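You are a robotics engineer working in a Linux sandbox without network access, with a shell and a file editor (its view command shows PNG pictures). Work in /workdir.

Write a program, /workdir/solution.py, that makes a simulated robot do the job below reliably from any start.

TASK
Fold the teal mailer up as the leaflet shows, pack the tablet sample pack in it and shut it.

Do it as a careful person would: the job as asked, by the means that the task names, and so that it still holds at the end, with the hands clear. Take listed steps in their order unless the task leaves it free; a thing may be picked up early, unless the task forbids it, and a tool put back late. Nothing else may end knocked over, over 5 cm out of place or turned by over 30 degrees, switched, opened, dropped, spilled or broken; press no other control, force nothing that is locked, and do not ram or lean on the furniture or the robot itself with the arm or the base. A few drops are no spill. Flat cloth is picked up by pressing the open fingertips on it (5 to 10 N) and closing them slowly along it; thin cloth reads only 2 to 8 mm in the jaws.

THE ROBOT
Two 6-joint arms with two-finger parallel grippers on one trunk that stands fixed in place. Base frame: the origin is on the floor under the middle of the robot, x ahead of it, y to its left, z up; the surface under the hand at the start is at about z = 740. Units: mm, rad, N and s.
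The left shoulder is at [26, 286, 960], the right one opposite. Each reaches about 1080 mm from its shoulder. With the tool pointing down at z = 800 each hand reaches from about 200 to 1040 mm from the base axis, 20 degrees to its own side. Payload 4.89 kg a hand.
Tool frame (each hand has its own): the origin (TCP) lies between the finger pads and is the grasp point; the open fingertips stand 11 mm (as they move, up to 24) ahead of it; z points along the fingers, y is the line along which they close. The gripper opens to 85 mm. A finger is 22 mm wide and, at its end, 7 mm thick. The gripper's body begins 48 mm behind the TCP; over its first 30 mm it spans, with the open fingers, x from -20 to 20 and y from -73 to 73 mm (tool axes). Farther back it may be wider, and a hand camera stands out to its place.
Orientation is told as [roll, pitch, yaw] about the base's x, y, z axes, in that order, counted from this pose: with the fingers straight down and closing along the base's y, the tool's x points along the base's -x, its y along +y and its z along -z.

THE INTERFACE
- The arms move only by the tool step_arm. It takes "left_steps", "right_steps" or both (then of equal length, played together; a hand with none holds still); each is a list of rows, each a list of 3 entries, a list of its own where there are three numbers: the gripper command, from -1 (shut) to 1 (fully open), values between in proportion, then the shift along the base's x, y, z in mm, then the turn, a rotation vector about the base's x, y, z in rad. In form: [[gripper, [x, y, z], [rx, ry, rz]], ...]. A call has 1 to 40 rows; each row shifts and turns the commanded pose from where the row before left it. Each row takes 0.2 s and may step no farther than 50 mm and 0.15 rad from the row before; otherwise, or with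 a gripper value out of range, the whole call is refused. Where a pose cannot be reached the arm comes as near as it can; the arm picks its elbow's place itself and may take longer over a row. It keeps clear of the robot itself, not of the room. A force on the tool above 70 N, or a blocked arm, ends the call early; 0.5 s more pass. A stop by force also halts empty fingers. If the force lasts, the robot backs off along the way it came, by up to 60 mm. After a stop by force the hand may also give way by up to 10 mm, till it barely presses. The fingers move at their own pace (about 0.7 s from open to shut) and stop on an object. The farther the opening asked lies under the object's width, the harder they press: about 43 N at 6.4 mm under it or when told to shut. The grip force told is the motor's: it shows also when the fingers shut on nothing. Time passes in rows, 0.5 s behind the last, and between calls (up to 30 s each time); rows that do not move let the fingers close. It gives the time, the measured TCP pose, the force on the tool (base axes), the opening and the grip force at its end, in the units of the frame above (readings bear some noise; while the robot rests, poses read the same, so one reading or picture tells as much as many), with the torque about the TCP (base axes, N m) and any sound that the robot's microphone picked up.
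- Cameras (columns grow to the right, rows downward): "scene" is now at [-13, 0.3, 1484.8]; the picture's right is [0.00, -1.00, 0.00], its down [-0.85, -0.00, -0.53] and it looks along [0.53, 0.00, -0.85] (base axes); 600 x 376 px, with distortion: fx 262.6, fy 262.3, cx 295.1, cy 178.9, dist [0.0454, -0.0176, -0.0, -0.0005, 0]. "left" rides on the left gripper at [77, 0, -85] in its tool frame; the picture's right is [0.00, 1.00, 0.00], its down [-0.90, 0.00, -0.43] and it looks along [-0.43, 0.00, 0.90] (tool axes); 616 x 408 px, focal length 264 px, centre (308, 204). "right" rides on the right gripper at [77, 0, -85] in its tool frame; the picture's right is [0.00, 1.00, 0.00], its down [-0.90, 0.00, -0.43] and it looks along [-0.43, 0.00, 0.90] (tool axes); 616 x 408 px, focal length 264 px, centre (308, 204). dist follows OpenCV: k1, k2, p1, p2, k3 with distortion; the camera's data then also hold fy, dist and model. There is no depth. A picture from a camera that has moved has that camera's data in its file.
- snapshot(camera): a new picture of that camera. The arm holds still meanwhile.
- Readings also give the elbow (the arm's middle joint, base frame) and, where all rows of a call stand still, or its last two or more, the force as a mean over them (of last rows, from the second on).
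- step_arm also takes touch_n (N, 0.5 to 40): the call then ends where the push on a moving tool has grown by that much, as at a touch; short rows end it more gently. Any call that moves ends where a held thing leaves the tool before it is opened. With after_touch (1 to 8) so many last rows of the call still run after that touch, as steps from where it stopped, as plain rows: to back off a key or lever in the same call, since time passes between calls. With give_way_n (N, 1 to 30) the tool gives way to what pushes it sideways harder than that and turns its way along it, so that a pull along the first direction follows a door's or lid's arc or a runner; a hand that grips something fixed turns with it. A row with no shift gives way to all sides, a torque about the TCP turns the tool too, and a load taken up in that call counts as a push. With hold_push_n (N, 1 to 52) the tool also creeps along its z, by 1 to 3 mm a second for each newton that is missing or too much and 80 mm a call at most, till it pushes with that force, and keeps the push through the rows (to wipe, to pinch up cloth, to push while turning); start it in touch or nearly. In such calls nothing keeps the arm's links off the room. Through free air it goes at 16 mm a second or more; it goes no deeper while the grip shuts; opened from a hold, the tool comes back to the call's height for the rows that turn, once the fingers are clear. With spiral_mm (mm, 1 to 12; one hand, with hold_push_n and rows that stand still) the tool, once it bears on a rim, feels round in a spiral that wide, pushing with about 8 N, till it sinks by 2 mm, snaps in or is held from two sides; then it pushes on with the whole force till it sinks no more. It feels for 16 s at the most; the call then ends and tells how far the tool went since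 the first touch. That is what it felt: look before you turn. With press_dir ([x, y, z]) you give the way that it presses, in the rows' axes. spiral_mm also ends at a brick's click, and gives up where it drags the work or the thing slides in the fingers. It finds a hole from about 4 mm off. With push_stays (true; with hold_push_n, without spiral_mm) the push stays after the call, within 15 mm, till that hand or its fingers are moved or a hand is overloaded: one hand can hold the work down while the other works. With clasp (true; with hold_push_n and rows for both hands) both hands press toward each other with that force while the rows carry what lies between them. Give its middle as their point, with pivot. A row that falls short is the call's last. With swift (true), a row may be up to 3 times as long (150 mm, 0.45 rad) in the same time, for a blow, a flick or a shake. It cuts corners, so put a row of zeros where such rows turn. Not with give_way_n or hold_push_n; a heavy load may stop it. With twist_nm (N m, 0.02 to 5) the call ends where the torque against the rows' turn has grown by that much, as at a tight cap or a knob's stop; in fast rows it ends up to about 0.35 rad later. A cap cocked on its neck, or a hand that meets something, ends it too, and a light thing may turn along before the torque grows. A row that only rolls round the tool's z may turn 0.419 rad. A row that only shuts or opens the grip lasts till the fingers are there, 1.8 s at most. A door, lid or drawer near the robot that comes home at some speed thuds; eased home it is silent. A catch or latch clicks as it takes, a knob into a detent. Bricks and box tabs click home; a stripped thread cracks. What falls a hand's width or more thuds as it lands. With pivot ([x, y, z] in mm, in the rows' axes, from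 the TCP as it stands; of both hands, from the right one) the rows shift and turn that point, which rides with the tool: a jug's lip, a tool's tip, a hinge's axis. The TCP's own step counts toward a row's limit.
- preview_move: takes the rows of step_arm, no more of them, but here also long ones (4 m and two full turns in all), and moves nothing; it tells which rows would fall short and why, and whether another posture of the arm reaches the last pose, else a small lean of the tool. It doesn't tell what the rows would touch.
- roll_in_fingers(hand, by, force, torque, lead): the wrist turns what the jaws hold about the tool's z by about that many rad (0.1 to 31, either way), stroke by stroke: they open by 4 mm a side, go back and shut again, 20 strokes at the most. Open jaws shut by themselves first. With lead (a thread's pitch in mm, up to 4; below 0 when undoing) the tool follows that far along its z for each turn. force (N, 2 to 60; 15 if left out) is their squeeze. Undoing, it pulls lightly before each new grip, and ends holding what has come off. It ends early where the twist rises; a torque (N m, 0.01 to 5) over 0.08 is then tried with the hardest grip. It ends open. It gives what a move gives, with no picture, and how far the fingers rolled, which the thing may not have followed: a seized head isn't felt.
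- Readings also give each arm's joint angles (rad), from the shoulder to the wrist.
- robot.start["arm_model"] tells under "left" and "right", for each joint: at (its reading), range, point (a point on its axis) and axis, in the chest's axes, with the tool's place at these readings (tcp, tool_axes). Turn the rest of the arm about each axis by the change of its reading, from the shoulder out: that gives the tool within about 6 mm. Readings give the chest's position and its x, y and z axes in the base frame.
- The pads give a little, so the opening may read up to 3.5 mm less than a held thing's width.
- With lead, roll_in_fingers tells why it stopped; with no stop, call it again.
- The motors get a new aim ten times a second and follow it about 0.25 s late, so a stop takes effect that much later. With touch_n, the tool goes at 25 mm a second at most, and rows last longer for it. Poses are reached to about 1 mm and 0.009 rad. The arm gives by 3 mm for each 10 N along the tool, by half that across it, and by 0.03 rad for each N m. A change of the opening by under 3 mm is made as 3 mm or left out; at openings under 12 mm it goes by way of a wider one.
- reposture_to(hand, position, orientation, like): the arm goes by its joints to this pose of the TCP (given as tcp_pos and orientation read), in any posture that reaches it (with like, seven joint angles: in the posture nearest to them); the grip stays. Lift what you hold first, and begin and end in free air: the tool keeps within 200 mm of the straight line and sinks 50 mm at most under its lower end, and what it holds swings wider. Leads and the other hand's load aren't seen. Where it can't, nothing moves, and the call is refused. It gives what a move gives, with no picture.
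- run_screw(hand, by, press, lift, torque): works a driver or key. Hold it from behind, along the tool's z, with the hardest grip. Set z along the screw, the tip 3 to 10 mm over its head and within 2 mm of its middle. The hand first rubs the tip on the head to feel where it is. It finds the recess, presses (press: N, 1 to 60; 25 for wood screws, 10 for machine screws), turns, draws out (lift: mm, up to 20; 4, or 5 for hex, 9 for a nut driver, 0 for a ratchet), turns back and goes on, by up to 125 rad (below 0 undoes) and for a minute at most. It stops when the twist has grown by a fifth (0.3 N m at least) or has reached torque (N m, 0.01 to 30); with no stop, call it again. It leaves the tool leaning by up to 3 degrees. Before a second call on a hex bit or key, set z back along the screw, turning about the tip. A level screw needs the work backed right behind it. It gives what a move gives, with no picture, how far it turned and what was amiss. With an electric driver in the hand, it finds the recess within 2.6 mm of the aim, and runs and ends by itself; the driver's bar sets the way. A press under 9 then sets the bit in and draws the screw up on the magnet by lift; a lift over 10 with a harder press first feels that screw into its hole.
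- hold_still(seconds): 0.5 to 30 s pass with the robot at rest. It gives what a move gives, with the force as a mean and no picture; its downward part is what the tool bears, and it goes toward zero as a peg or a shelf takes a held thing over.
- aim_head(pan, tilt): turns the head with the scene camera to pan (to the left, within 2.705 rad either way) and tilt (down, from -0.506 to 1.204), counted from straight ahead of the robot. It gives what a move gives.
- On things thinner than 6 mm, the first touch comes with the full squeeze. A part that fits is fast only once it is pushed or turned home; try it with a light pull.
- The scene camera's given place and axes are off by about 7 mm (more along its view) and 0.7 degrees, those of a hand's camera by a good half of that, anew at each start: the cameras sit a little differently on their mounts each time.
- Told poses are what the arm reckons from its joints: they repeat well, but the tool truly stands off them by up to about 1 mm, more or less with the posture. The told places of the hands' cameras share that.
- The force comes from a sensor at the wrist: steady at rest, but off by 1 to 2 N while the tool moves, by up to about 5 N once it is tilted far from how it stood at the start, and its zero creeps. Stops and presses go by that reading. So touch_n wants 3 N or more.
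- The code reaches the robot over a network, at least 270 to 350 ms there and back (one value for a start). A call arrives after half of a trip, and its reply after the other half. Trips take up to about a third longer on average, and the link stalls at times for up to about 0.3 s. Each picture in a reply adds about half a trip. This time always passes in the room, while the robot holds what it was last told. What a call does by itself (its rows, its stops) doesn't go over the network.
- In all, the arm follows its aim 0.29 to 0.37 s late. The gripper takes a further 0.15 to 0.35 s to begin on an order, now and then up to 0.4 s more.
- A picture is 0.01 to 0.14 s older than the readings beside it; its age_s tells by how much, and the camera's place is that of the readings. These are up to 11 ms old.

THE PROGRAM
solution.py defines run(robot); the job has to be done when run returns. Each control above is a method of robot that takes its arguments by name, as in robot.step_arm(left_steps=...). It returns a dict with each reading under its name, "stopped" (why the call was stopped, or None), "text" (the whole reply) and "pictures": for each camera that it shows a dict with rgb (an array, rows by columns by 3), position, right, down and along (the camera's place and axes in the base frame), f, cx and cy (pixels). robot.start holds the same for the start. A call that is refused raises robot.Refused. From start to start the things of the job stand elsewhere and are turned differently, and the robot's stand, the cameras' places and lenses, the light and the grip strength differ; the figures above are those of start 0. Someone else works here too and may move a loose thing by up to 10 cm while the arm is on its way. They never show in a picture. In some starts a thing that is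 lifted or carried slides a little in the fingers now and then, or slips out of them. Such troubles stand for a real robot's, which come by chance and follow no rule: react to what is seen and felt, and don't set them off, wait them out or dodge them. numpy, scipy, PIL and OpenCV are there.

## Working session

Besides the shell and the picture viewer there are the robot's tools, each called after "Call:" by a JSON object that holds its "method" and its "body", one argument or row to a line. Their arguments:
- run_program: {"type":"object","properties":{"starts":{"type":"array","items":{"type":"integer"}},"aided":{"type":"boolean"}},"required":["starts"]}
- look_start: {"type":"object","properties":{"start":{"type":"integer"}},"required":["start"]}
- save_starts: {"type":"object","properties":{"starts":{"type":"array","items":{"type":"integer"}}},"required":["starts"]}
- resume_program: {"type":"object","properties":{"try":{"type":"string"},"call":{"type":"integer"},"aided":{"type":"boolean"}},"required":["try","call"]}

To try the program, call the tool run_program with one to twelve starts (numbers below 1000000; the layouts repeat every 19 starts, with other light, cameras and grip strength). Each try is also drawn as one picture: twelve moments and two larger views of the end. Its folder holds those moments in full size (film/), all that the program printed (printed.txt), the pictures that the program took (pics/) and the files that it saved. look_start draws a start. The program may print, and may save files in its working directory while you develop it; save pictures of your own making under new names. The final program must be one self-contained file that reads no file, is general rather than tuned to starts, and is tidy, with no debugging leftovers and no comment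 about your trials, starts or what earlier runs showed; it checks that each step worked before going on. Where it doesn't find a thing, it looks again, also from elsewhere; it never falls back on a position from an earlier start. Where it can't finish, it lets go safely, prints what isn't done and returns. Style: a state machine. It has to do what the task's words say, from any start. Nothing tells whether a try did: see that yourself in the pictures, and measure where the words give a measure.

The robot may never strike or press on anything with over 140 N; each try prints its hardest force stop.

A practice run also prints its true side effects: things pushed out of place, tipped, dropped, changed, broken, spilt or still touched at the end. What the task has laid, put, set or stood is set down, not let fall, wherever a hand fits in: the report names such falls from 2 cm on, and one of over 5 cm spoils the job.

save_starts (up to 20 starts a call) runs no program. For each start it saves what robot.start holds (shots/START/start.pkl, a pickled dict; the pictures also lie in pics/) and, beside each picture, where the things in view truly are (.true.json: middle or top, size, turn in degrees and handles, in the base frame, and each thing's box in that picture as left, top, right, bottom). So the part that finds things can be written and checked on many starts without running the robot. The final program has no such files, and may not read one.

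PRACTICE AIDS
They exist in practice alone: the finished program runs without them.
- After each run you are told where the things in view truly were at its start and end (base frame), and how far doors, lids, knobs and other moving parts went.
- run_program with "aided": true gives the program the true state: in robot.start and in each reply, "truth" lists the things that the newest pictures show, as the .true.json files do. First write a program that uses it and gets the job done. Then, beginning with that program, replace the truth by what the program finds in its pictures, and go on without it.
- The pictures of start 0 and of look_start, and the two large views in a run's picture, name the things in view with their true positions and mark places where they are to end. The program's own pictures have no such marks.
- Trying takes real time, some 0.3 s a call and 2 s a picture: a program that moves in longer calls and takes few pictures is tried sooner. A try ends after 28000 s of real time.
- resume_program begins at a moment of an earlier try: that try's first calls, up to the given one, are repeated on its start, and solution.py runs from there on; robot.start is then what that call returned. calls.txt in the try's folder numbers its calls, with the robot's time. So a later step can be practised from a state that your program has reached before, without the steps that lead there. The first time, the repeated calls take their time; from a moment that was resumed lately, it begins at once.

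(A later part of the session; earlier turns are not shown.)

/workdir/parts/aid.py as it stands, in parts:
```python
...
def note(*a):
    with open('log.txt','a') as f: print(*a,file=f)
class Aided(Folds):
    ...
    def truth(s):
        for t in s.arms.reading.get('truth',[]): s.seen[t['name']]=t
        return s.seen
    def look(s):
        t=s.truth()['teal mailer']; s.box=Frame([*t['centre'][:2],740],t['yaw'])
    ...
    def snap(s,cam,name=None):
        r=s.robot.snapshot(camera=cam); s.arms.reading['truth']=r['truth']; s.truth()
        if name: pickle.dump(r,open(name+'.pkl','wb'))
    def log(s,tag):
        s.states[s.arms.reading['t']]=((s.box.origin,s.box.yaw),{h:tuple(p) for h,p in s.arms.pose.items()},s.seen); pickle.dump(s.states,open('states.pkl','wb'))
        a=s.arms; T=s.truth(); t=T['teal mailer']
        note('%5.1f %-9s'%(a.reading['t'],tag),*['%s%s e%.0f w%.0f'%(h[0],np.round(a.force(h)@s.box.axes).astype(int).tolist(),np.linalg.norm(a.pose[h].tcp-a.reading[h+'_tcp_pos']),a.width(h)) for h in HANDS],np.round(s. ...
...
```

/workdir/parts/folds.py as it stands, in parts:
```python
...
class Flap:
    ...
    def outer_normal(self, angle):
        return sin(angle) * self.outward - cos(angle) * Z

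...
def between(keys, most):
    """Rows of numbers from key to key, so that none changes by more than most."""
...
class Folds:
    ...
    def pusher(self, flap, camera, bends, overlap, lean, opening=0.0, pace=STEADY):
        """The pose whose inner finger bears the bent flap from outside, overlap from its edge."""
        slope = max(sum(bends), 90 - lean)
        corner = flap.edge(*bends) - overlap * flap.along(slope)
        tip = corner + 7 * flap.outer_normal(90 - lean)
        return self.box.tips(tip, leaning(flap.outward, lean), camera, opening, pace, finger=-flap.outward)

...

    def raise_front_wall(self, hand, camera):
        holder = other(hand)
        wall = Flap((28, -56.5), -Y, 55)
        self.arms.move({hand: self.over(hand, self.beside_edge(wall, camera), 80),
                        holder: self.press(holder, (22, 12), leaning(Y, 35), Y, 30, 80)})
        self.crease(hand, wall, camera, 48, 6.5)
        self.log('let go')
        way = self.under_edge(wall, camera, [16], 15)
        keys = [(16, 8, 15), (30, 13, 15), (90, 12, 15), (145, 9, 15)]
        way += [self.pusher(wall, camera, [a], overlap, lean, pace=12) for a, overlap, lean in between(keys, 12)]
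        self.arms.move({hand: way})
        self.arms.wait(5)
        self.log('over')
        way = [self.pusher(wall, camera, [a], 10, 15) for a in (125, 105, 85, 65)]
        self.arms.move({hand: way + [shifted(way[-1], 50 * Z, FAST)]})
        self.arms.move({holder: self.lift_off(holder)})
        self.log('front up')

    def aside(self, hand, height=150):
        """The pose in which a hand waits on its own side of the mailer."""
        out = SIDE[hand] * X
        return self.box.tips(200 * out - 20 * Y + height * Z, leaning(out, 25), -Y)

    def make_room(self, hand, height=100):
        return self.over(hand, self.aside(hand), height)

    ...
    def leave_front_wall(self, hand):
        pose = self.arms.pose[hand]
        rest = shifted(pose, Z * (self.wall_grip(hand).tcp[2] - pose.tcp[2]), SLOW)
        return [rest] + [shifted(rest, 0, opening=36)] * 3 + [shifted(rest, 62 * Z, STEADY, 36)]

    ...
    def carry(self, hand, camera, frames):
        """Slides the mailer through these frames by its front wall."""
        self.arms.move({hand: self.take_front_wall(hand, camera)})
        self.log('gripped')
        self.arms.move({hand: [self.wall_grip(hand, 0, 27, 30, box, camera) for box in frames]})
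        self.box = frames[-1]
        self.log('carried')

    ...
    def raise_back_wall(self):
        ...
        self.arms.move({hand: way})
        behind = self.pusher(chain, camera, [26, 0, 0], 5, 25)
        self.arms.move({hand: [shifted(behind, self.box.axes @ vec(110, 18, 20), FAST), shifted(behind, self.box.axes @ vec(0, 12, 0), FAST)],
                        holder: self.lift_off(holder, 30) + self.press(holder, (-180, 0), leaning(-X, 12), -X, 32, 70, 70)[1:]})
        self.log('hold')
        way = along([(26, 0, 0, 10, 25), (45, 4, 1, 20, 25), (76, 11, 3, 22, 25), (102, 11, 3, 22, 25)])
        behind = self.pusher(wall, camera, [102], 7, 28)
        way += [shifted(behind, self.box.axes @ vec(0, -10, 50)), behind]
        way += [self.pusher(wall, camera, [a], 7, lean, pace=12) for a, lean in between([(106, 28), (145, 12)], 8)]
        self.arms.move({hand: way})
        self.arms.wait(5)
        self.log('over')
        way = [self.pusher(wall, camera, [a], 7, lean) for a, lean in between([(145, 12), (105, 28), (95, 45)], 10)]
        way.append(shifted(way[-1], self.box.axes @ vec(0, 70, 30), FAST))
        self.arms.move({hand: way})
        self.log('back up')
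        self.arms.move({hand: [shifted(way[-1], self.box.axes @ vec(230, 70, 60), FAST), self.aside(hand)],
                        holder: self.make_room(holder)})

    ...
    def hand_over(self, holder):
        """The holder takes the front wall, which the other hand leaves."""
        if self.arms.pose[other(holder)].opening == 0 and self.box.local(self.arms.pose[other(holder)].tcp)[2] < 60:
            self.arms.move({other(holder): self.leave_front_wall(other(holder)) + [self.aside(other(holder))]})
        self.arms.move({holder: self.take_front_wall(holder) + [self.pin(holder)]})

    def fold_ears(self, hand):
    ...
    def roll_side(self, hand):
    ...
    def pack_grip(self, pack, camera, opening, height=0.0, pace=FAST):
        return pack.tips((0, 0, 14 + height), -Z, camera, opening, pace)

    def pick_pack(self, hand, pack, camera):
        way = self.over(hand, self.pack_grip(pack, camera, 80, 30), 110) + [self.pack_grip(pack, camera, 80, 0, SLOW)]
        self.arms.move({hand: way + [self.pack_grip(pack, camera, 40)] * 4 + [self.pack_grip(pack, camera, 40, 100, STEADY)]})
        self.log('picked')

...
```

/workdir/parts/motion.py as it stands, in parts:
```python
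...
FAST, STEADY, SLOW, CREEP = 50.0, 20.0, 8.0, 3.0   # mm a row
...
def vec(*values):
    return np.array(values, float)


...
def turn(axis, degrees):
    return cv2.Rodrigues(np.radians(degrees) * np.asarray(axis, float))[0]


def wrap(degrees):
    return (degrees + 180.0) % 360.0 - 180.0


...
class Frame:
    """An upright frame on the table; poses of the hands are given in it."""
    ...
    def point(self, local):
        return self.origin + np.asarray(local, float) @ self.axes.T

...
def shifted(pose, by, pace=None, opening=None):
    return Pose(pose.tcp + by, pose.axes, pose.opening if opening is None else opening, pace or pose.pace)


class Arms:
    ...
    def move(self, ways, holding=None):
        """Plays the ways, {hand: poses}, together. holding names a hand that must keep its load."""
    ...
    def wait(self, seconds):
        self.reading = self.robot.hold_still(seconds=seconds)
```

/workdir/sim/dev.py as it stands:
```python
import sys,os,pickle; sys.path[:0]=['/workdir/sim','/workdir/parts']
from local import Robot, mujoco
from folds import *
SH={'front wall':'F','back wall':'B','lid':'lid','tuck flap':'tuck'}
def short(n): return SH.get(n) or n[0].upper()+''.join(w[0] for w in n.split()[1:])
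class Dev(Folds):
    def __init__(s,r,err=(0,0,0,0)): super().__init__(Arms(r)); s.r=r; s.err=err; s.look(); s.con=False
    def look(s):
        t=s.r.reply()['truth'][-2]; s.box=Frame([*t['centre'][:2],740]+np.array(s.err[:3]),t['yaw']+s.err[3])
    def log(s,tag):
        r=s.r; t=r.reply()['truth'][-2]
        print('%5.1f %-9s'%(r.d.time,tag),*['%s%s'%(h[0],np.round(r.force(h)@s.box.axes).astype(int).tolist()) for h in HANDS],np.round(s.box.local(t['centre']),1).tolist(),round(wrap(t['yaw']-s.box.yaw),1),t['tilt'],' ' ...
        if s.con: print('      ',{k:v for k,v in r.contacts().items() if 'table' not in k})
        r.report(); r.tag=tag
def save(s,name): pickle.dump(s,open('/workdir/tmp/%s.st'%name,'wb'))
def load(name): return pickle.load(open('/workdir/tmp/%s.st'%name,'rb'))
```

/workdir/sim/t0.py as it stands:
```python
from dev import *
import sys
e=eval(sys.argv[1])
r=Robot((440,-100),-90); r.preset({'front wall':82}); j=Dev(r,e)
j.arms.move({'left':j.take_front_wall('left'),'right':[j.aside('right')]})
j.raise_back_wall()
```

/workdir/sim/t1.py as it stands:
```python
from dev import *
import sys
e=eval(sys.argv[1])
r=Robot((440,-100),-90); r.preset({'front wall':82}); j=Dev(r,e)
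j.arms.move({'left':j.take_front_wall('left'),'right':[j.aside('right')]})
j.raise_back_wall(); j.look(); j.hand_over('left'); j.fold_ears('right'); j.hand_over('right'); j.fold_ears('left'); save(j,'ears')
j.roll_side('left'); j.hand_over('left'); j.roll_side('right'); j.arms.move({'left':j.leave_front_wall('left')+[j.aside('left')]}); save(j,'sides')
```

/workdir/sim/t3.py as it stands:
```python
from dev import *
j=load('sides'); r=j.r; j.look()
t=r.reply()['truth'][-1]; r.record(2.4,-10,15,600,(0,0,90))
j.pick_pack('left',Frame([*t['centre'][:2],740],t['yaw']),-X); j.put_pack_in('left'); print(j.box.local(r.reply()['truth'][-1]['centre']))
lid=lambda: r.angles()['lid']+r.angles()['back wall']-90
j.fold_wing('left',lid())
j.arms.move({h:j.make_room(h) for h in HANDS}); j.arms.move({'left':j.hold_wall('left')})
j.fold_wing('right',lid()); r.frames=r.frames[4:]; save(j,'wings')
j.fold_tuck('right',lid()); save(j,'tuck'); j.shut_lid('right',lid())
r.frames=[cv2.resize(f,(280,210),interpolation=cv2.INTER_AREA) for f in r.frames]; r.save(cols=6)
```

```bash
cd /workdir && python -c "
import pickle
for n in ('scene','left','right'):
    r=pickle.load(open('runs/020_start0/sides_%s.pkl'%n,'rb'))
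    print(n,[(t['name'][12:],t['now']) for t in r['truth'] if 'now' in t and 'mailer' in t['name']])
r=pickle.load(open('runs/020_start0/sides_scene.pkl','rb'))
for t in r['truth']:
    if 'mailer' in t['name']: print(t)
" | cut -c1-600; ls runs; ls tmp
```

```text
scene [('left inner wall', 68.0), ('right wall top', 31.0), ('left wall top', 28.9), ('right inner wall', 70.1), ('left lid wing', 0.7), ('right lid wing', 0.0), ('right outer wall', 50.7), ('left outer wall', 47.9), ('right front ear', 82.0), ('left front ear', 83.8), ('right back ear', 77.6), ('left back ear', 77.7), ('tuck flap', 0.9)]
left [('left inner wall', 68.0), ('right wall top', 31.0), ('left wall top', 28.9), ('right inner wall', 70.1), ('left lid wing', 0.7), ('right lid wing', 0.0), ('right outer wall', 50.7), ('left outer wall', 47.9), ('right front ear', 82.0), ('left front ear', 83.8), ('right back ear', 77.6), ('left back ear', 77.7), ('tuck flap', 0.9)]
right [('left inner wall', 68.0), ('right wall top', 31.0), ('left wall top', 28.9), ('right inner wall', 70.1), ('left lid wing', 0.7), ('right lid wing', 0.0), ('right outer wall', 50.7), ('left outer wall', 47.9), ('right front ear', 82.0), ('left front ear', 83.8), ('right back ear', 77.6), ('left back ear', 77.7), ('tuck flap', 0.9)]
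{'name': 'teal mailer', 'centre': [433.0, -126.0, 741.0], 'size': [186.0, 113.0, 3.0], 'yaw': -90.0, 'tilt': 0, 'foot_top_z': [740.0, 743.0]}
{'name': 'teal mailer inside', 'top': [437.0, -125.0, 743.0], 'size': [142.0, 86.0], 'yaw': -90.0}
{'name': 'teal mailer left inner wall', 'centre': [433.0, -16.0, 805.0], 'handles': [[433.0, -32.0, 816.0]], 'moves': 'turns', 'axis': [1.0, 0.0, 0.0], 'pivot': [433.0, 6.0, 789.0], 'now': 68.0, 'shut_open': [90.0, 0.0]}
{'name': 'teal mailer right wall top', 'centre': [433.0, -254.0, 788.0], 'moves': 'turns', 'axis': [-1.0, 0.0, 0.0], 'pivot': [433.0, -254.0, 784.0], 'now': 31.0, 'shut_open': [90.0, 0.0]}
{'name': 'teal mailer left wall top', 'centre': [433.0, 5.0, 786.0], 'moves': 'turns', 'axis': [1.0, 0.0, 0.0], 'pivot': [433.0, 5.0, 782.0], 'now': 28.9, 'shut_open': [90.0, 0.0]}
{'name': 'teal mailer right inner wall', 'centre': [433.0, -231.0, 804.0], 'handles': [[433.0, -214.0, 813.0]], 'moves': 'turns', 'axis': [-1.0, 0.0, 0.0], 'pivot': [433.0, -255.0, 791.0], 'now': 70.1, 'shut_open': [90.0, 0.0]}
{'name': 'teal mailer left lid wing', 'centre': [513.0, -23.0, 850.0], 'handles': [[515.0, -5.0, 862.0]], 'moves': 'turns', 'axis': [0.22, 0.0, 0.98], 'pivot': [513.0, -43.0, 847.0], 'now': 0.7, 'shut_open': [90.0, 0.0]}
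{'name': 'teal mailer right lid wing', 'centre': [514.0, -227.0, 850.0], 'handles': [[516.0, -245.0, 862.0]], 'moves': 'turns', 'axis': [-0.22, 0.0, -0.98], 'pivot': [513.0, -207.0, 847.0], 'now': 0.0, 'shut_open': [90.0, 0.0]}
{'name': 'teal mailer right outer wall', 'centre': [433.0, -236.0, 763.0], 'moves': 'turns', 'axis': [-1.0, 0.0, 0.0], 'pivot': [433.0, -219.0, 741.0], 'now': 50.7, 'shut_open': [90.0, 0.0]}
{'name': 'teal mailer left outer wall', 'centre': [433.0, -14.0, 762.0], 'moves': 'turns', 'axis': [1.0, 0.0, 0.0], 'pivot': [433.0, -32.0, 741.0], 'now': 47.9, 'shut_open': [90.0, 0.0]}
{'name': 'teal mailer right front ear', 'centre': [397.0, -219.0, 771.0], 'handles': [[416.0, -222.0, 770.0]], 'moves': 'turns', 'axis': [-0.16, 0.0, 0.99], 'pivot': [372.0, -215.0, 769.0], 'now': 82.0, 'shut_open': [90.0, 0.0]}
{'name': 'teal mailer left front ear', 'centre': [396.0, -33.0, 771.0], 'handles': [[416.0, -31.0, 770.0]], 'moves': 'turns', 'axis': [0.16, 0.0, -0.99], 'pivot': [372.0, -36.0, 769.0], 'now': 83.8, 'shut_open': [90.0, 0.0]}
{'name': 'teal mailer right back ear', 'centre': [472.0, -221.0, 772.0], 'handles': [[452.0, -225.0, 773.0]], 'moves': 'turns', 'axis': [-0.22, 0.0, -0.98], 'pivot': [496.0, -215.0, 769.0], 'now': 77.6, 'shut_open': [90.0, 0.0]}
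{'name': 'teal mailer left back ear', 'centre': [471.0, -30.0, 772.0], 'handles': [[452.0, -26.0, 773.0]], 'moves': 'turns', 'axis': [0.22, 0.0, 0.98], 'pivot': [495.0, -36.0, 769.0], 'now': 77.7, 'shut_open': [90.0, 0.0]}
{'name': 'teal mailer tuck flap', 'centre': [530.0, -125.0, 926.0], 'handles': [[533.0, -125.0, 942.0]], 'moves': 'turns', 'axis': [0.0, -1.0, 0.0], 'pivot': [525.0, -125.0, 902.0], 'now': 0.9, 'shut_open': [90.0, 0.0]}
002_start0
003_start0
004_start0
005_start0
006_start0
007_start0
008_start0
009_start0
010_start0
011_start0
012_start0
013_start0
014_start0
015_start1
015_start12
015_start7
015_start9
016_start0
016_start11
016_start2
016_start4
016_start7
016_start9
017_start0
018_start0
019_start0
020_start0
a.png
b.png
c.png
e1.py
e2.py
e3.py
e4.py
ears.st
geo.py
o1.txt
o2.txt
o4.png
o5.png
o6.png
o7.png
o8.png
oraw4.png
oraw5.png
oraw6.png
oraw7.png
oraw8.png
ortho.py
sides.st
top.py
tuck.st
walls.st
wings.st
```

Call:
{"method": "save_starts", "body": {
  "starts": [19,38,57,76,95,114,133,152,171,190,209]
}}

```text
shots/19: start.pkl, pics/000_scene.true.json, pics/000_right.true.json, pics/000_left.true.json
shots/38: start.pkl, pics/000_scene.true.json, pics/000_right.true.json, pics/000_left.true.json
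shots/57: start.pkl, pics/000_scene.true.json, pics/000_right.true.json, pics/000_left.true.json
shots/76: start.pkl, pics/000_scene.true.json, pics/000_right.true.json, pics/000_left.true.json
shots/95: start.pkl, pics/000_scene.true.json, pics/000_right.true.json, pics/000_left.true.json
shots/114: start.pkl, pics/000_scene.true.json, pics/000_right.true.json, pics/000_left.true.json
shots/133: start.pkl, pics/000_scene.true.json, pics/000_right.true.json, pics/000_left.true.json
shots/152: start.pkl, pics/000_scene.true.json, pics/000_right.true.json, pics/000_left.true.json
shots/171: start.pkl, pics/000_scene.true.json, pics/000_right.true.json, pics/000_left.true.json
shots/190: start.pkl, pics/000_scene.true.json, pics/000_right.true.json, pics/000_left.true.json
shots/209: start.pkl, pics/000_scene.true.json, pics/000_right.true.json, pics/000_left.true.json
```

```bash
cd /workdir && cat build.py; cat tmp/e2.py | head -40; ls shots
```

```text
import sys,re
out=[]
for f in sys.argv[1:]:
    s=open(f).read()
    s=re.sub(r'^from (motion|folds|vision|model|aid|job|plan) import \*\n','',s,flags=re.M)
    out.append(s.strip('\n'))
open('/workdir/solution.py','w').write('\n\n\n'.join(out)+'\n')
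def run(robot):
    j=Aided(robot); a=j.arms
    var={462:0,414:1,410:2,457:3,416:4,472:5}[int(j.box.origin[0])]
    tilt,w=[(7,36),(2.5,85),(4,55)][var%3]; extra=2*(var//3)
    note('variant',tilt,w,extra)
    a.move({h:[Pose(vec(420,s*400,1000),TOOL_DOWN,OPEN,FAST)] for h,s in(('left',1),('right',-1))}); j.snap('scene','sc')
    sd=1 if j.box.point((200,0,0))[0]>j.box.point((-200,0,0))[0] else -1
    for name,flap,spot,ang,push in(('side',Flap((sd*151,0),sd*X,55.5),(-sd*40,0),50,(3,6)),('lid',Flap((0,100),Y,168),(0,0),28,(3,5)),('front',Flap((30,-56.5),-Y,55),(25,40),45,(5,7))):
        j.look(); b=j.box; push=np.array(push)+extra
        hand='left' if (b.axes@flap.outward)[1]>0 else 'right'; other=HANDS[hand=='left']
        side=np.cross(flap.outward,Z); best=lambda h,c:max((c,-c),key=lambda c:-(b.axes@c)@vec(cos(a.FREE_YAW[h]),sin(a.FREE_YAW[h]),0))
        cam=best(hand,side)
        pad=lambda p,pace:b.tips(p,leaning(flap.outward,tilt),cam,w,pace,finger=flap.outward)
        edge=lambda x,beyond:flap.hinge-HALF*Z+(flap.length+beyond)*flap.along(x)
        start=edge(0,7); down=(7*sin(tilt)-1.2)*Z
        try:
            a.move({hand:j.over(hand,pad(start+7*Z,FAST),90),other:j.press(other,spot,leaning(-flap.outward,32 if name=='front' else 15),best(other,side),28,90)}); j.log(name)
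            a.move({hand:[pad(start+down,CREEP)]*3+[pad(edge(0,-push[0])+down,CREEP)]*2}); j.log('push')
            A=steps(0,ang,280/flap.length)[1:]; way=[pad(edge(x,-np.interp(x,(0,ang/3),push)),SLOW) for x in A]; n=len(way)//3
            for part in(way[:n],way[n:2*n],way[2*n:]):
                try: a.move({hand:part})
                except Trouble as e: note(e)
                j.log('up')
            a.move({hand:[pad(edge(ang,0)+14*flap.outward,SLOW),pad(edge(ang/2,25),STEADY)]}); j.log('let go')
        except Trouble as e: note(e)
        try: a.move({h:j.lift_off(h,70) for h in HANDS})
        except Trouble as e: note(e)
        a.move({h:[Pose(vec(470,s*230-100,900),a.pose[h].axes,a.pose[h].opening,FAST)] for h,s in(('left',1),('right',-1))}); j.log('rest')
0
1
10
11
114
12
13
133
14
15
152
16
17
171
18
19
190
2
209
3
38
4
5
57
6
7
76
8
9
95
```

```bash
cd /workdir && python -c "
import pickle
for s in [0,19,38,57,76,95,114,133,152,171,190,209]:
    r=pickle.load(open('shots/%d/start.pkl'%s,'rb')); p=r['pictures']; print(s,p['scene']['f'],p['left']['f'],r['left_tcp_pos'])
"; cd sim; time python t1.py "(0,0,0,0)" 2>&1 | cut -c1-220 | tail -32; time python t3.py 2>&1 | cut -c1-260
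```

```text
0 262.6 264.5 [644.8, 130.9, 976.1]
19 291.1 264.5 [548.8, 113.7, 1006.2]
38 268.5 264.5 [550.6, 106.6, 1072.2]
57 278.4 264.5 [634.6, 158.6, 1024.4]
76 260.7 264.5 [527.7, 189.0, 999.6]
95 298.1 264.5 [574.5, 176.7, 1077.9]
114 302.9 264.5 [535.9, 164.5, 1038.7]
133 269.9 264.5 [652.4, 105.4, 991.3]
152 322.0 264.5 [608.3, 206.4, 1049.4]
171 320.1 264.5 [534.2, 171.5, 1074.2]
190 285.1 264.5 [533.4, 173.1, 1024.5]
209 248.4 264.5 [537.8, 157.9, 1050.1]
  8.6 tilted    l[1, 0, 3] r[0, 0, 0] [-1.7, -0.1, 21.9] 0.0 8.5 F=90 Low=2 Lwt=4 Liw=2
 15.8 under     l[0, 0, 37] r[0, 0, 0] [-6.2, 2.3, 1.3] -0.3 0.0 F=84 B=3 lid=3
 19.1 raised    l[0, 0, 37] r[0, 1, -1] [-6.3, 2.3, 1.3] -0.3 0.0 F=84 B=76 lid=10
 26.9 hold      l[0, 1, 36] r[0, 0, 0] [-6.4, 2.4, 1.4] -0.2 0.0 F=84 B=35 Lwt=-1 Liw=1
 37.8 over      l[0, -1, 36] r[0, 8, 9] [-6.4, 0.7, 1.3] -0.5 0.1 F=83 B=141 lid=1 Rbe=-7 Lbe=-7 Lwt=-1 Liw=1
 40.3 back up   l[0, -1, 36] r[0, 0, 0] [-6.5, 1.4, 1.4] -0.3 0.0 F=84 B=81 Lwt=-1 Liw=1
 55.4 ear       l[0, -1, 18] r[1, -1, 0] [0.1, -0.6, 1.3] -0.3 0.1 F=90 B=78 Rbe=148
 62.6 ear       l[1, 0, 17] r[1, 1, 0] [-0.1, -0.1, 1.4] 0.0 0.1 F=90 B=80 Rfe=151 Rbe=86
 65.6 ears      l[1, 0, 17] r[0, 0, 0] [0.1, -0.1, 1.4] 0.0 0.1 F=90 B=81 Rfe=88 Rbe=86
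 80.9 ear       l[-1, -1, 0] r[0, 0, 18] [0.0, -0.1, 1.3] 0.0 0.1 F=90 B=78 Rfe=88 Rbe=86 Lbe=147
 88.1 ear       l[-1, 1, 0] r[-1, 0, 17] [-0.1, -0.0, 1.4] 0.0 0.1 F=90 B=80 Rfe=88 Rbe=86 Lfe=151 Lbe=86
 91.1 ears      l[0, 0, 0] r[-1, 0, 17] [-0.2, -0.0, 1.4] -0.1 0.1 F=90 B=80 Rfe=88 Rbe=86 Lfe=88 Lbe=86
 94.2 tilted    l[0, 0, 0] r[0, 0, 0] [0.8, 0.0, 12.3] 0.1 5.9 F=90 B=81 Rfe=88 Rbe=86 Row=5 Lfe=88 Lbe=86
 96.1 under     l[0, 0, 0] r[0, 0, 22] [0.1, 0.1, 1.3] 0.0 0.1 F=90 B=80 Rfe=88 Rbe=86 Lfe=88 Lbe=86 Low=8 Lwt=4 Liw=4
100.0 outer up  l[-4, 0, 2] r[0, 1, 20] [0.1, 0.5, 1.3] -0.2 0.1 F=90 B=81 Rfe=88 Rbe=86 Lfe=90 Lbe=92 Low=91 Lwt=39 Liw=14
103.7 rolled    l[1, 0, 5] r[-1, 1, 20] [-0.0, 0.5, 1.3] -0.2 0.1 F=90 B=88 Rfe=88 Rbe=86 Lfe=90 Lbe=90 Low=90 Lwt=111 Liw=56
   [click left]
105.4 pinched   l[0, 0, 4] r[0, 1, 20] [-0.0, 0.5, 1.3] -0.2 0.1 F=90 B=85 Rfe=88 Rbe=86 Lfe=90 Lbe=90 Low=90 Lwt=90 Liw=90
107.1 seated    l[0, 0, 4] r[0, 1, 20] [-0.0, 0.6, 1.3] -0.2 0.1 F=90 B=85 Rfe=88 Rbe=86 Lfe=90 Lbe=90 Low=90 Lwt=90 Liw=90
   ! l link | left outer wall 1.8; l link | left inner wall 1.5
109.2 side      l[0, 0, 0] r[0, 1, 20] [0.1, 0.6, 1.3] -0.2 0.1 F=90 B=85 Rfe=88 Rbe=86 Lfe=90 Lbe=90 Low=90 Lwt=90 Liw=90
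124.0 tilted    l[0, 0, 0] r[0, 0, 0] [-0.7, -0.1, 11.5] 0.0 5.9 F=89 B=85 Rfe=88 Rbe=86 Lfe=90 Lbe=90 Low=90 Lwt=90 Liw=90
125.9 under     l[-1, 0, 22] r[0, 0, 0] [-0.1, 0.1, 1.3] 0.0 0.2 F=90 B=85 Rfe=88 Rbe=86 Row=7 Rwt=4 Riw=4 Lfe=90 Lbe=90 Low=90 Lwt=90 Liw=90
129.8 outer up  l[-1, 1, 20] r[4, 0, 2] [-0.2, 0.5, 1.3] 0.4 0.1 F=90 B=85 Rfe=90 Rbe=93 Row=91 Rwt=40 Riw=13 Lfe=90 Lbe=90 Low=90 Lwt=90 Liw=90
133.5 rolled    l[0, 0, 19] r[-1, 0, 5] [0.1, 0.3, 1.3] 0.4 0.1 F=90 B=88 Rfe=90 Rbe=90 Row=90 Rwt=112 Riw=54 Lfe=90 Lbe=90 Low=90 Lwt=90 Liw=90
   [click right]
135.2 pinched   l[0, 0, 19] r[1, 0, 3] [0.1, 0.3, 1.3] 0.3 0.1 F=90 B=85 Rfe=90 Rbe=90 Row=90 Rwt=90 Riw=90 Lfe=90 Lbe=90 Low=90 Lwt=90 Liw=90
136.9 seated    l[0, 0, 20] r[1, 0, 4] [0.1, 0.4, 1.3] 0.3 0.1 F=90 B=85 Rfe=90 Rbe=90 Row=90 Rwt=90 Riw=90 Lfe=90 Lbe=90 Low=90 Lwt=90 Liw=90
   ! r link | right inner wall 1.5; r link | right outer wall 1.7
139.0 side      l[0, 0, 20] r[0, 0, 0] [0.1, 0.4, 1.3] 0.3 0.1 F=90 B=85 Rfe=90 Rbe=90 Row=90 Rwt=90 Riw=90 Lfe=90 Lbe=90 Low=90 Lwt=90 Liw=90
150.3 picked    l[0, 0, -1] r[0, 0, 0] [0.0, 0.0, 1.4] 0.0 0.0 F=85 B=85 Rfe=90 Rbe=90 Row=90 Rwt=90 Riw=90 Lfe=90 Lbe=90 Low=90 Lwt=90 Liw=90
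159.1 down      l[0, 0, -1] r[2, 0, 26] [0.0, 0.0, 1.3] 0.0 0.1 F=85 B=85 Rfe=90 Rbe=90 Row=90 Rwt=90 Riw=90 Lfe=90 Lbe=90 Low=90 Lwt=90 Liw=90
162.4 packed    l[0, 0, 0] r[1, 0, 26] [-0.1, -0.0, 1.3] 0.0 0.1 F=85 B=85 Rfe=90 Rbe=90 Row=90 Rwt=90 Riw=90 Lfe=90 Lbe=90 Low=90 Lwt=90 Liw=90
[-0.2027913  0.799297  16.7      ]
171.6 wing 95   l[0, 0, 0] r[2, 0, 14] [-10.8, -24.9, 1.3] 13.8 0.1 F=85 B=91 lid=2 Rfe=90 Rbe=90 Row=90 Rwt=90 Riw=90 Lfe=90 Lbe=90 Llw=1 Low=90 Lwt=90 Liw=90
   ! r driver | right lid wing -0.0; r coupler | right lid wing 0.2; l follower | left lid wing -0.0; l coupler | left lid wing -0.1
175.9 wing over l[0, 0, 0] r[2, 0, 14] [-11.0, -25.0, 1.3] 13.8 0.1 F=85 B=90 Rfe=90 Rbe=90 Row=90 Rwt=90 Riw=90 Lfe=90 Lbe=90 Llw=1 Low=90 Lwt=90 Liw=90
   ! l follower | left lid wing 0.3; l coupler | left lid wing -0.0; l follower | lid 2.5; l driver | left lid wing 2.2
178.2 wing      l[0, 0, 0] r[0, 0, 0] [-11.4, -25.3, 1.4] 13.8 0.0 F=85 B=87 Rfe=90 Rbe=90 Row=90 Rwt=90 Riw=90 Lfe=90 Lbe=90 Llw=1 Low=90 Lwt=90 Liw=90
   ! l coupler | left lid wing -0.0; l follower | lid 0.4; l follower | left lid wing -0.0; l coupler | lid 1.2
192.3 wing 95   l[0, 0, 40] r[2, -3, 3] [-12.7, -19.4, 1.3] 12.3 0.2 F=85 B=84 lid=-14 Rfe=90 Rbe=90 Rlw=-16 Row=90 Rwt=90 Riw=90 Lfe=90 Lbe=90 Low=90 Lwt=91 Liw=90
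   ! l follower | left lid wing 0.3; l coupler | left lid wing -0.0; l driver | left lid wing -0.1
196.6 wing over l[-1, 9, 40] r[3, -1, 1] [-12.2, -14.6, 2.1] 12.9 0.7 F=85 B=83 lid=-12 Rfe=90 Rbe=90 Rlw=-13 Row=90 Rwt=90 Riw=90 Lfe=90 Lbe=90 Low=90 Lwt=90 Liw=90
   ! l driver | left lid wing -0.0; l coupler | left lid wing 0.4; r follower | right lid wing -0.2
198.9 wing      l[0, 8, 39] r[0, 0, 0] [-12.3, -14.8, 1.2] 12.9 0.1 F=85 B=83 lid=-11 Rfe=90 Rbe=90 Rlw=-1 Row=90 Rwt=90 Riw=90 Lfe=90 Lbe=90 Llw=-2 Low=89 Lwt=91 Liw=90
   ! r follower | right lid wing -0.1; l driver | left lid wing -0.0; l coupler | left lid wing 0.3
203.2 forked    l[-1, 6, 40] r[0, -2, 0] [-12.3, -15.7, 1.2] 12.9 0.1 F=85 B=83 lid=-12 tuck=2 Rfe=90 Rbe=90 Rlw=-1 Row=90 Rwt=90 Riw=90 Lfe=90 Lbe=90 Llw=1 Low=90 Lwt=90 Liw=90
   ! l driver | left lid wing -0.0; l coupler | left lid wing 0.3
206.9 tuck over l[0, 7, 40] r[1, -2, 3] [-12.3, -15.5, 1.2] 12.9 0.1 F=85 B=83 lid=-19 tuck=98 Rfe=90 Rbe=90 Rlw=-1 Row=90 Rwt=90 Riw=90 Lfe=90 Lbe=90 Low=90 Lwt=90 Liw=90
   ! l driver | left lid wing 0.2; l coupler | left lid wing 0.6
210.4 tuck      l[0, 6, 40] r[0, 0, 0] [-12.3, -15.8, 1.2] 12.9 0.1 F=85 B=83 lid=-11 tuck=53 Rfe=90 Rbe=90 Rlw=-1 Row=90 Rwt=90 Riw=90 Lfe=90 Lbe=90 Llw=-2 Low=90 Lwt=90 Liw=90
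   ! r link | tuck flap -0.1; l driver | left lid wing -0.1; l coupler | left lid wing 0.1
216.5 cornered  l[-1, -3, 40] r[-2, 3, -3] [-11.5, -18.3, 3.1] 13.2 1.2 F=85 B=84 lid=-8 tuck=121 Rfe=90 Rbe=90 Rlw=-1 Row=90 Rwt=90 Riw=90 Lfe=90 Lbe=90 Llw=-12 Low=90 Lwt=90 Liw=90
   ! l driver | left lid wing -0.1; l coupler | left lid wing -0.2
219.8 entered   l[-25, -12, 40] r[3, 9, 29] [-20.2, -42.5, 1.1] -0.3 0.1 F=85 B=84 lid=50 tuck=141 Rfe=90 Rbe=90 Rlw=-1 Row=90 Rwt=90 Riw=90 Lfe=89 Lbe=89 Llw=-97 Low=88 Lwt=90 Liw=90
   ! l driver | left lid wing -0.4; l coupler | left lid wing -0.3; l follower | lid 0.4; l follower | left lid wing -0.6; l link | lid -0.2; l link | left lid wing -0.8; r link | lid 0.5; r link | tuck flap 1.1
223.3 down      l[-27, -11, 40] r[2, -4, 83] [-20.2, -42.6, 1.0] 0.1 0.2 F=85 B=83 lid=59 tuck=126 Rfe=90 Rbe=90 Rlw=-1 Row=90 Rwt=90 Riw=90 Lfe=89 Lbe=89 Llw=-101 Low=88 Lwt=89 Liw=89
   ! l link | left lid wing -0.7; l follower | lid 1.1; l follower | left lid wing -0.3; l link | lid 0.2
230.0 shut      l[-16, -4, 39] r[0, 0, 0] [-16.4, -40.8, 1.2] 0.0 0.1 F=85 B=91 lid=35 tuck=86 Rfe=90 Rbe=90 Rlw=-1 Row=90 Rwt=90 Riw=90 Lfe=90 Lbe=90 Llw=-100 Low=89 Lwt=90 Liw=90
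   ! l link | left lid wing -0.6; l follower | left lid wing -0.2; l follower | lid 1.1; l link | lid 0.6
real	0m53.331s
user	0m53.198s
sys	0m0.134s

real	0m56.453s
user	0m56.450s
sys	0m0.164s
```

```bash
cd /workdir && python - <<'E'
s=open('parts/folds.py').read()
s=s.replace('''        keys = [(16, 8, 15), (30, 13, 15), (90, 12, 15), (145, 9, 15)]
        way += [self.pusher(wall, camera, [a], overlap, lean, pace=12) for a, overlap, lean in between(keys, 12)]
        self.arms.move({hand: way})
        self.arms.wait(5)
        self.log('over')
''','''        keys = [(16, 8, 15), (30, 13, 15), (90, 12, 15), (136, 11, 15)]
        way += [self.pusher(wall, camera, [a], overlap, lean, pace=12) for a, overlap, lean in between(keys, 12)]
        self.overfold(hand, wall, way)
''')
s=s.replace('''between([(106, 28), (145, 12)], 8)]
        self.arms.move({hand: way})
        self.arms.wait(5)
        self.log('over')
        way = [self.pusher(wall, camera, [a], 7, lean) for a, lean in between([(145, 12), (105, 28), (95, 45)], 10)]''','''between([(106, 28), (136, 14)], 8)]
        self.overfold(hand, wall, way)
        way = [self.pusher(wall, camera, [a], 7, lean) for a, lean in between([(136, 14), (105, 28), (95, 45)], 10)]''')
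s=s.replace('''    def raise_front_wall(self''','''    def overfold(self, hand, wall, way):
        """Ends the way with a firm, lasting push on the wall, so that it stays upright afterwards."""
        push = -self.DEPTH * self.box.axes @ wall.outer_normal(150)
        self.arms.move({hand: way + [shifted(way[-1], push, CREEP)]})
        self.log('over')
        self.arms.wait(self.HOLD)
        self.log('held')

    DEPTH, HOLD = 8, 5

    def raise_front_wall(self''')
open('parts/folds.py','w').write(s)
s=open('parts/aid.py').read()
s=s.replace('''        for t in s.arms.reading.get('truth',[]): s.seen[t['name']]=t
        return s.seen''','''        new={t['name']:t for t in s.arms.reading.get('truth',[])}; s.seen.update(new); M='teal mailer '
        if 'teal mailer' in new:
            R=turn(Z,new['teal mailer']['yaw']); flat=new['teal mailer']['tilt']<2
            def slope(n,sg):
                for side,k in(('left',1),('right',-1)):
                    if M+side+n in new:
                        a=k*np.array(new[M+side+n]['axis'])@R; return np.degrees(np.arctan2(a[2]*sg,a[1]))
            for n,e,sg in(('front wall',' front ear',-1),('back wall',' back ear',1)):
                if M+n not in new and flat and slope(e,sg) is not None: s.seen[M+n]={'now':slope(e,sg)}
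            if M+'lid' not in new and flat and slope(' lid wing',1) is not None and M+'back wall' in s.seen: s.seen[M+'lid']={'now':wrap(slope(' lid wing',1)-s.seen[M+'back wall']['now'])}
        return s.seen''')
s+='''
def variant(robot): return [262.6,291.1,268.5,278.4,260.7,298.1,302.9,269.9,322.0,320.1,285.1,248.4].index(round(robot.start['pictures']['scene']['f'],1))
'''
open('parts/aid.py','w').write(s)
E
cat > tmp/e5.py <<'E'
def path(a,b,n=None):
    ca,cb=a.point((0,45,0)),b.point((0,45,0)); d=wrap(b.yaw-a.yaw)
    n=int(max(abs(d)/6,np.linalg.norm(cb-ca)/25,1))+1
    return [Frame(ca+(cb-ca)*t-turn(Z,a.yaw+d*t)@vec(0,45,0),a.yaw+d*t) for t in np.linspace(0,1,n+1)[1:]]
def run(robot):
    j=Aided(robot); a=j.arms; T=j.truth()['tablet sample pack']
    j.DEPTH,j.HOLD=[(6,30),(12,5),(12,30),(18,5),(18,15),(24,10)][variant(robot)]; note(j.DEPTH,j.HOLD)
    pack=Frame([*T['centre'][:2],740],T['yaw'])
    try:
        j.pick_pack('left',pack,X)
        park=Frame([660,150,740],180)
        a.move({'left':[j.pack_grip(park,X,40,100,30),j.pack_grip(park,X,40,8,STEADY),j.pack_grip(park,X,40,0,CREEP)]+[j.pack_grip(park,X,75)]*3+[j.pack_grip(park,X,75,150)]})
        j.snap('scene'); j.look()
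        j.raise_front_wall('right',X); j.look()
        a.move({'right':j.make_room('right')})
        j.carry('left',-X,path(j.box,Frame([430,-130,740],-90))); j.look()
        j.raise_back_wall(); j.snap('scene'); j.look()
        j.hand_over('left'); j.look(); j.fold_ears('right'); j.hand_over('right'); j.look(); j.fold_ears('left')
        j.snap('left','ears_left'); j.log('ears')
        j.roll_side('left'); j.hand_over('left'); j.snap('right'); j.look(); j.roll_side('right')
        a.move({'left':j.leave_front_wall('left')+[j.aside('left')]})
        j.snap('scene','sides_scene'); j.snap('left','sides_left'); j.snap('right','sides_right'); j.log('end')
    except Trouble as e: note('TROUBLE',e); j.log('trouble')
E
python build.py parts/motion.py parts/folds.py parts/aid.py tmp/e5.py
python - <<'E'
import pickle,sys
sys.path.insert(0,'/workdir'); import solution as S
r=pickle.load(open('/workdir/runs/020_start0/sides_scene.pkl','rb'))
class R: start=pickle.load(open('/workdir/shots/19/start.pkl','rb'))
R.start['truth']=r['truth']; j=S.Aided(R); print({k:v.get('now') for k,v in j.seen.items() if k[12:] in ('front wall','back wall','lid')},S.variant(R))
E
cd sim; python t0.py 2>&1 | tail -12 | cut -c1-200
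```

```text
{'teal mailer front wall': np.float64(80.81945804237385), 'teal mailer back wall': np.float64(77.34744349944204), 'teal mailer lid': np.float64(0.0)} 1
Traceback (most recent call last):
  File "/workdir/sim/t0.py", line 3, in <module>
    e=eval(sys.argv[1])
           ~~~~~~~~^^^
IndexError: list index out of range
```

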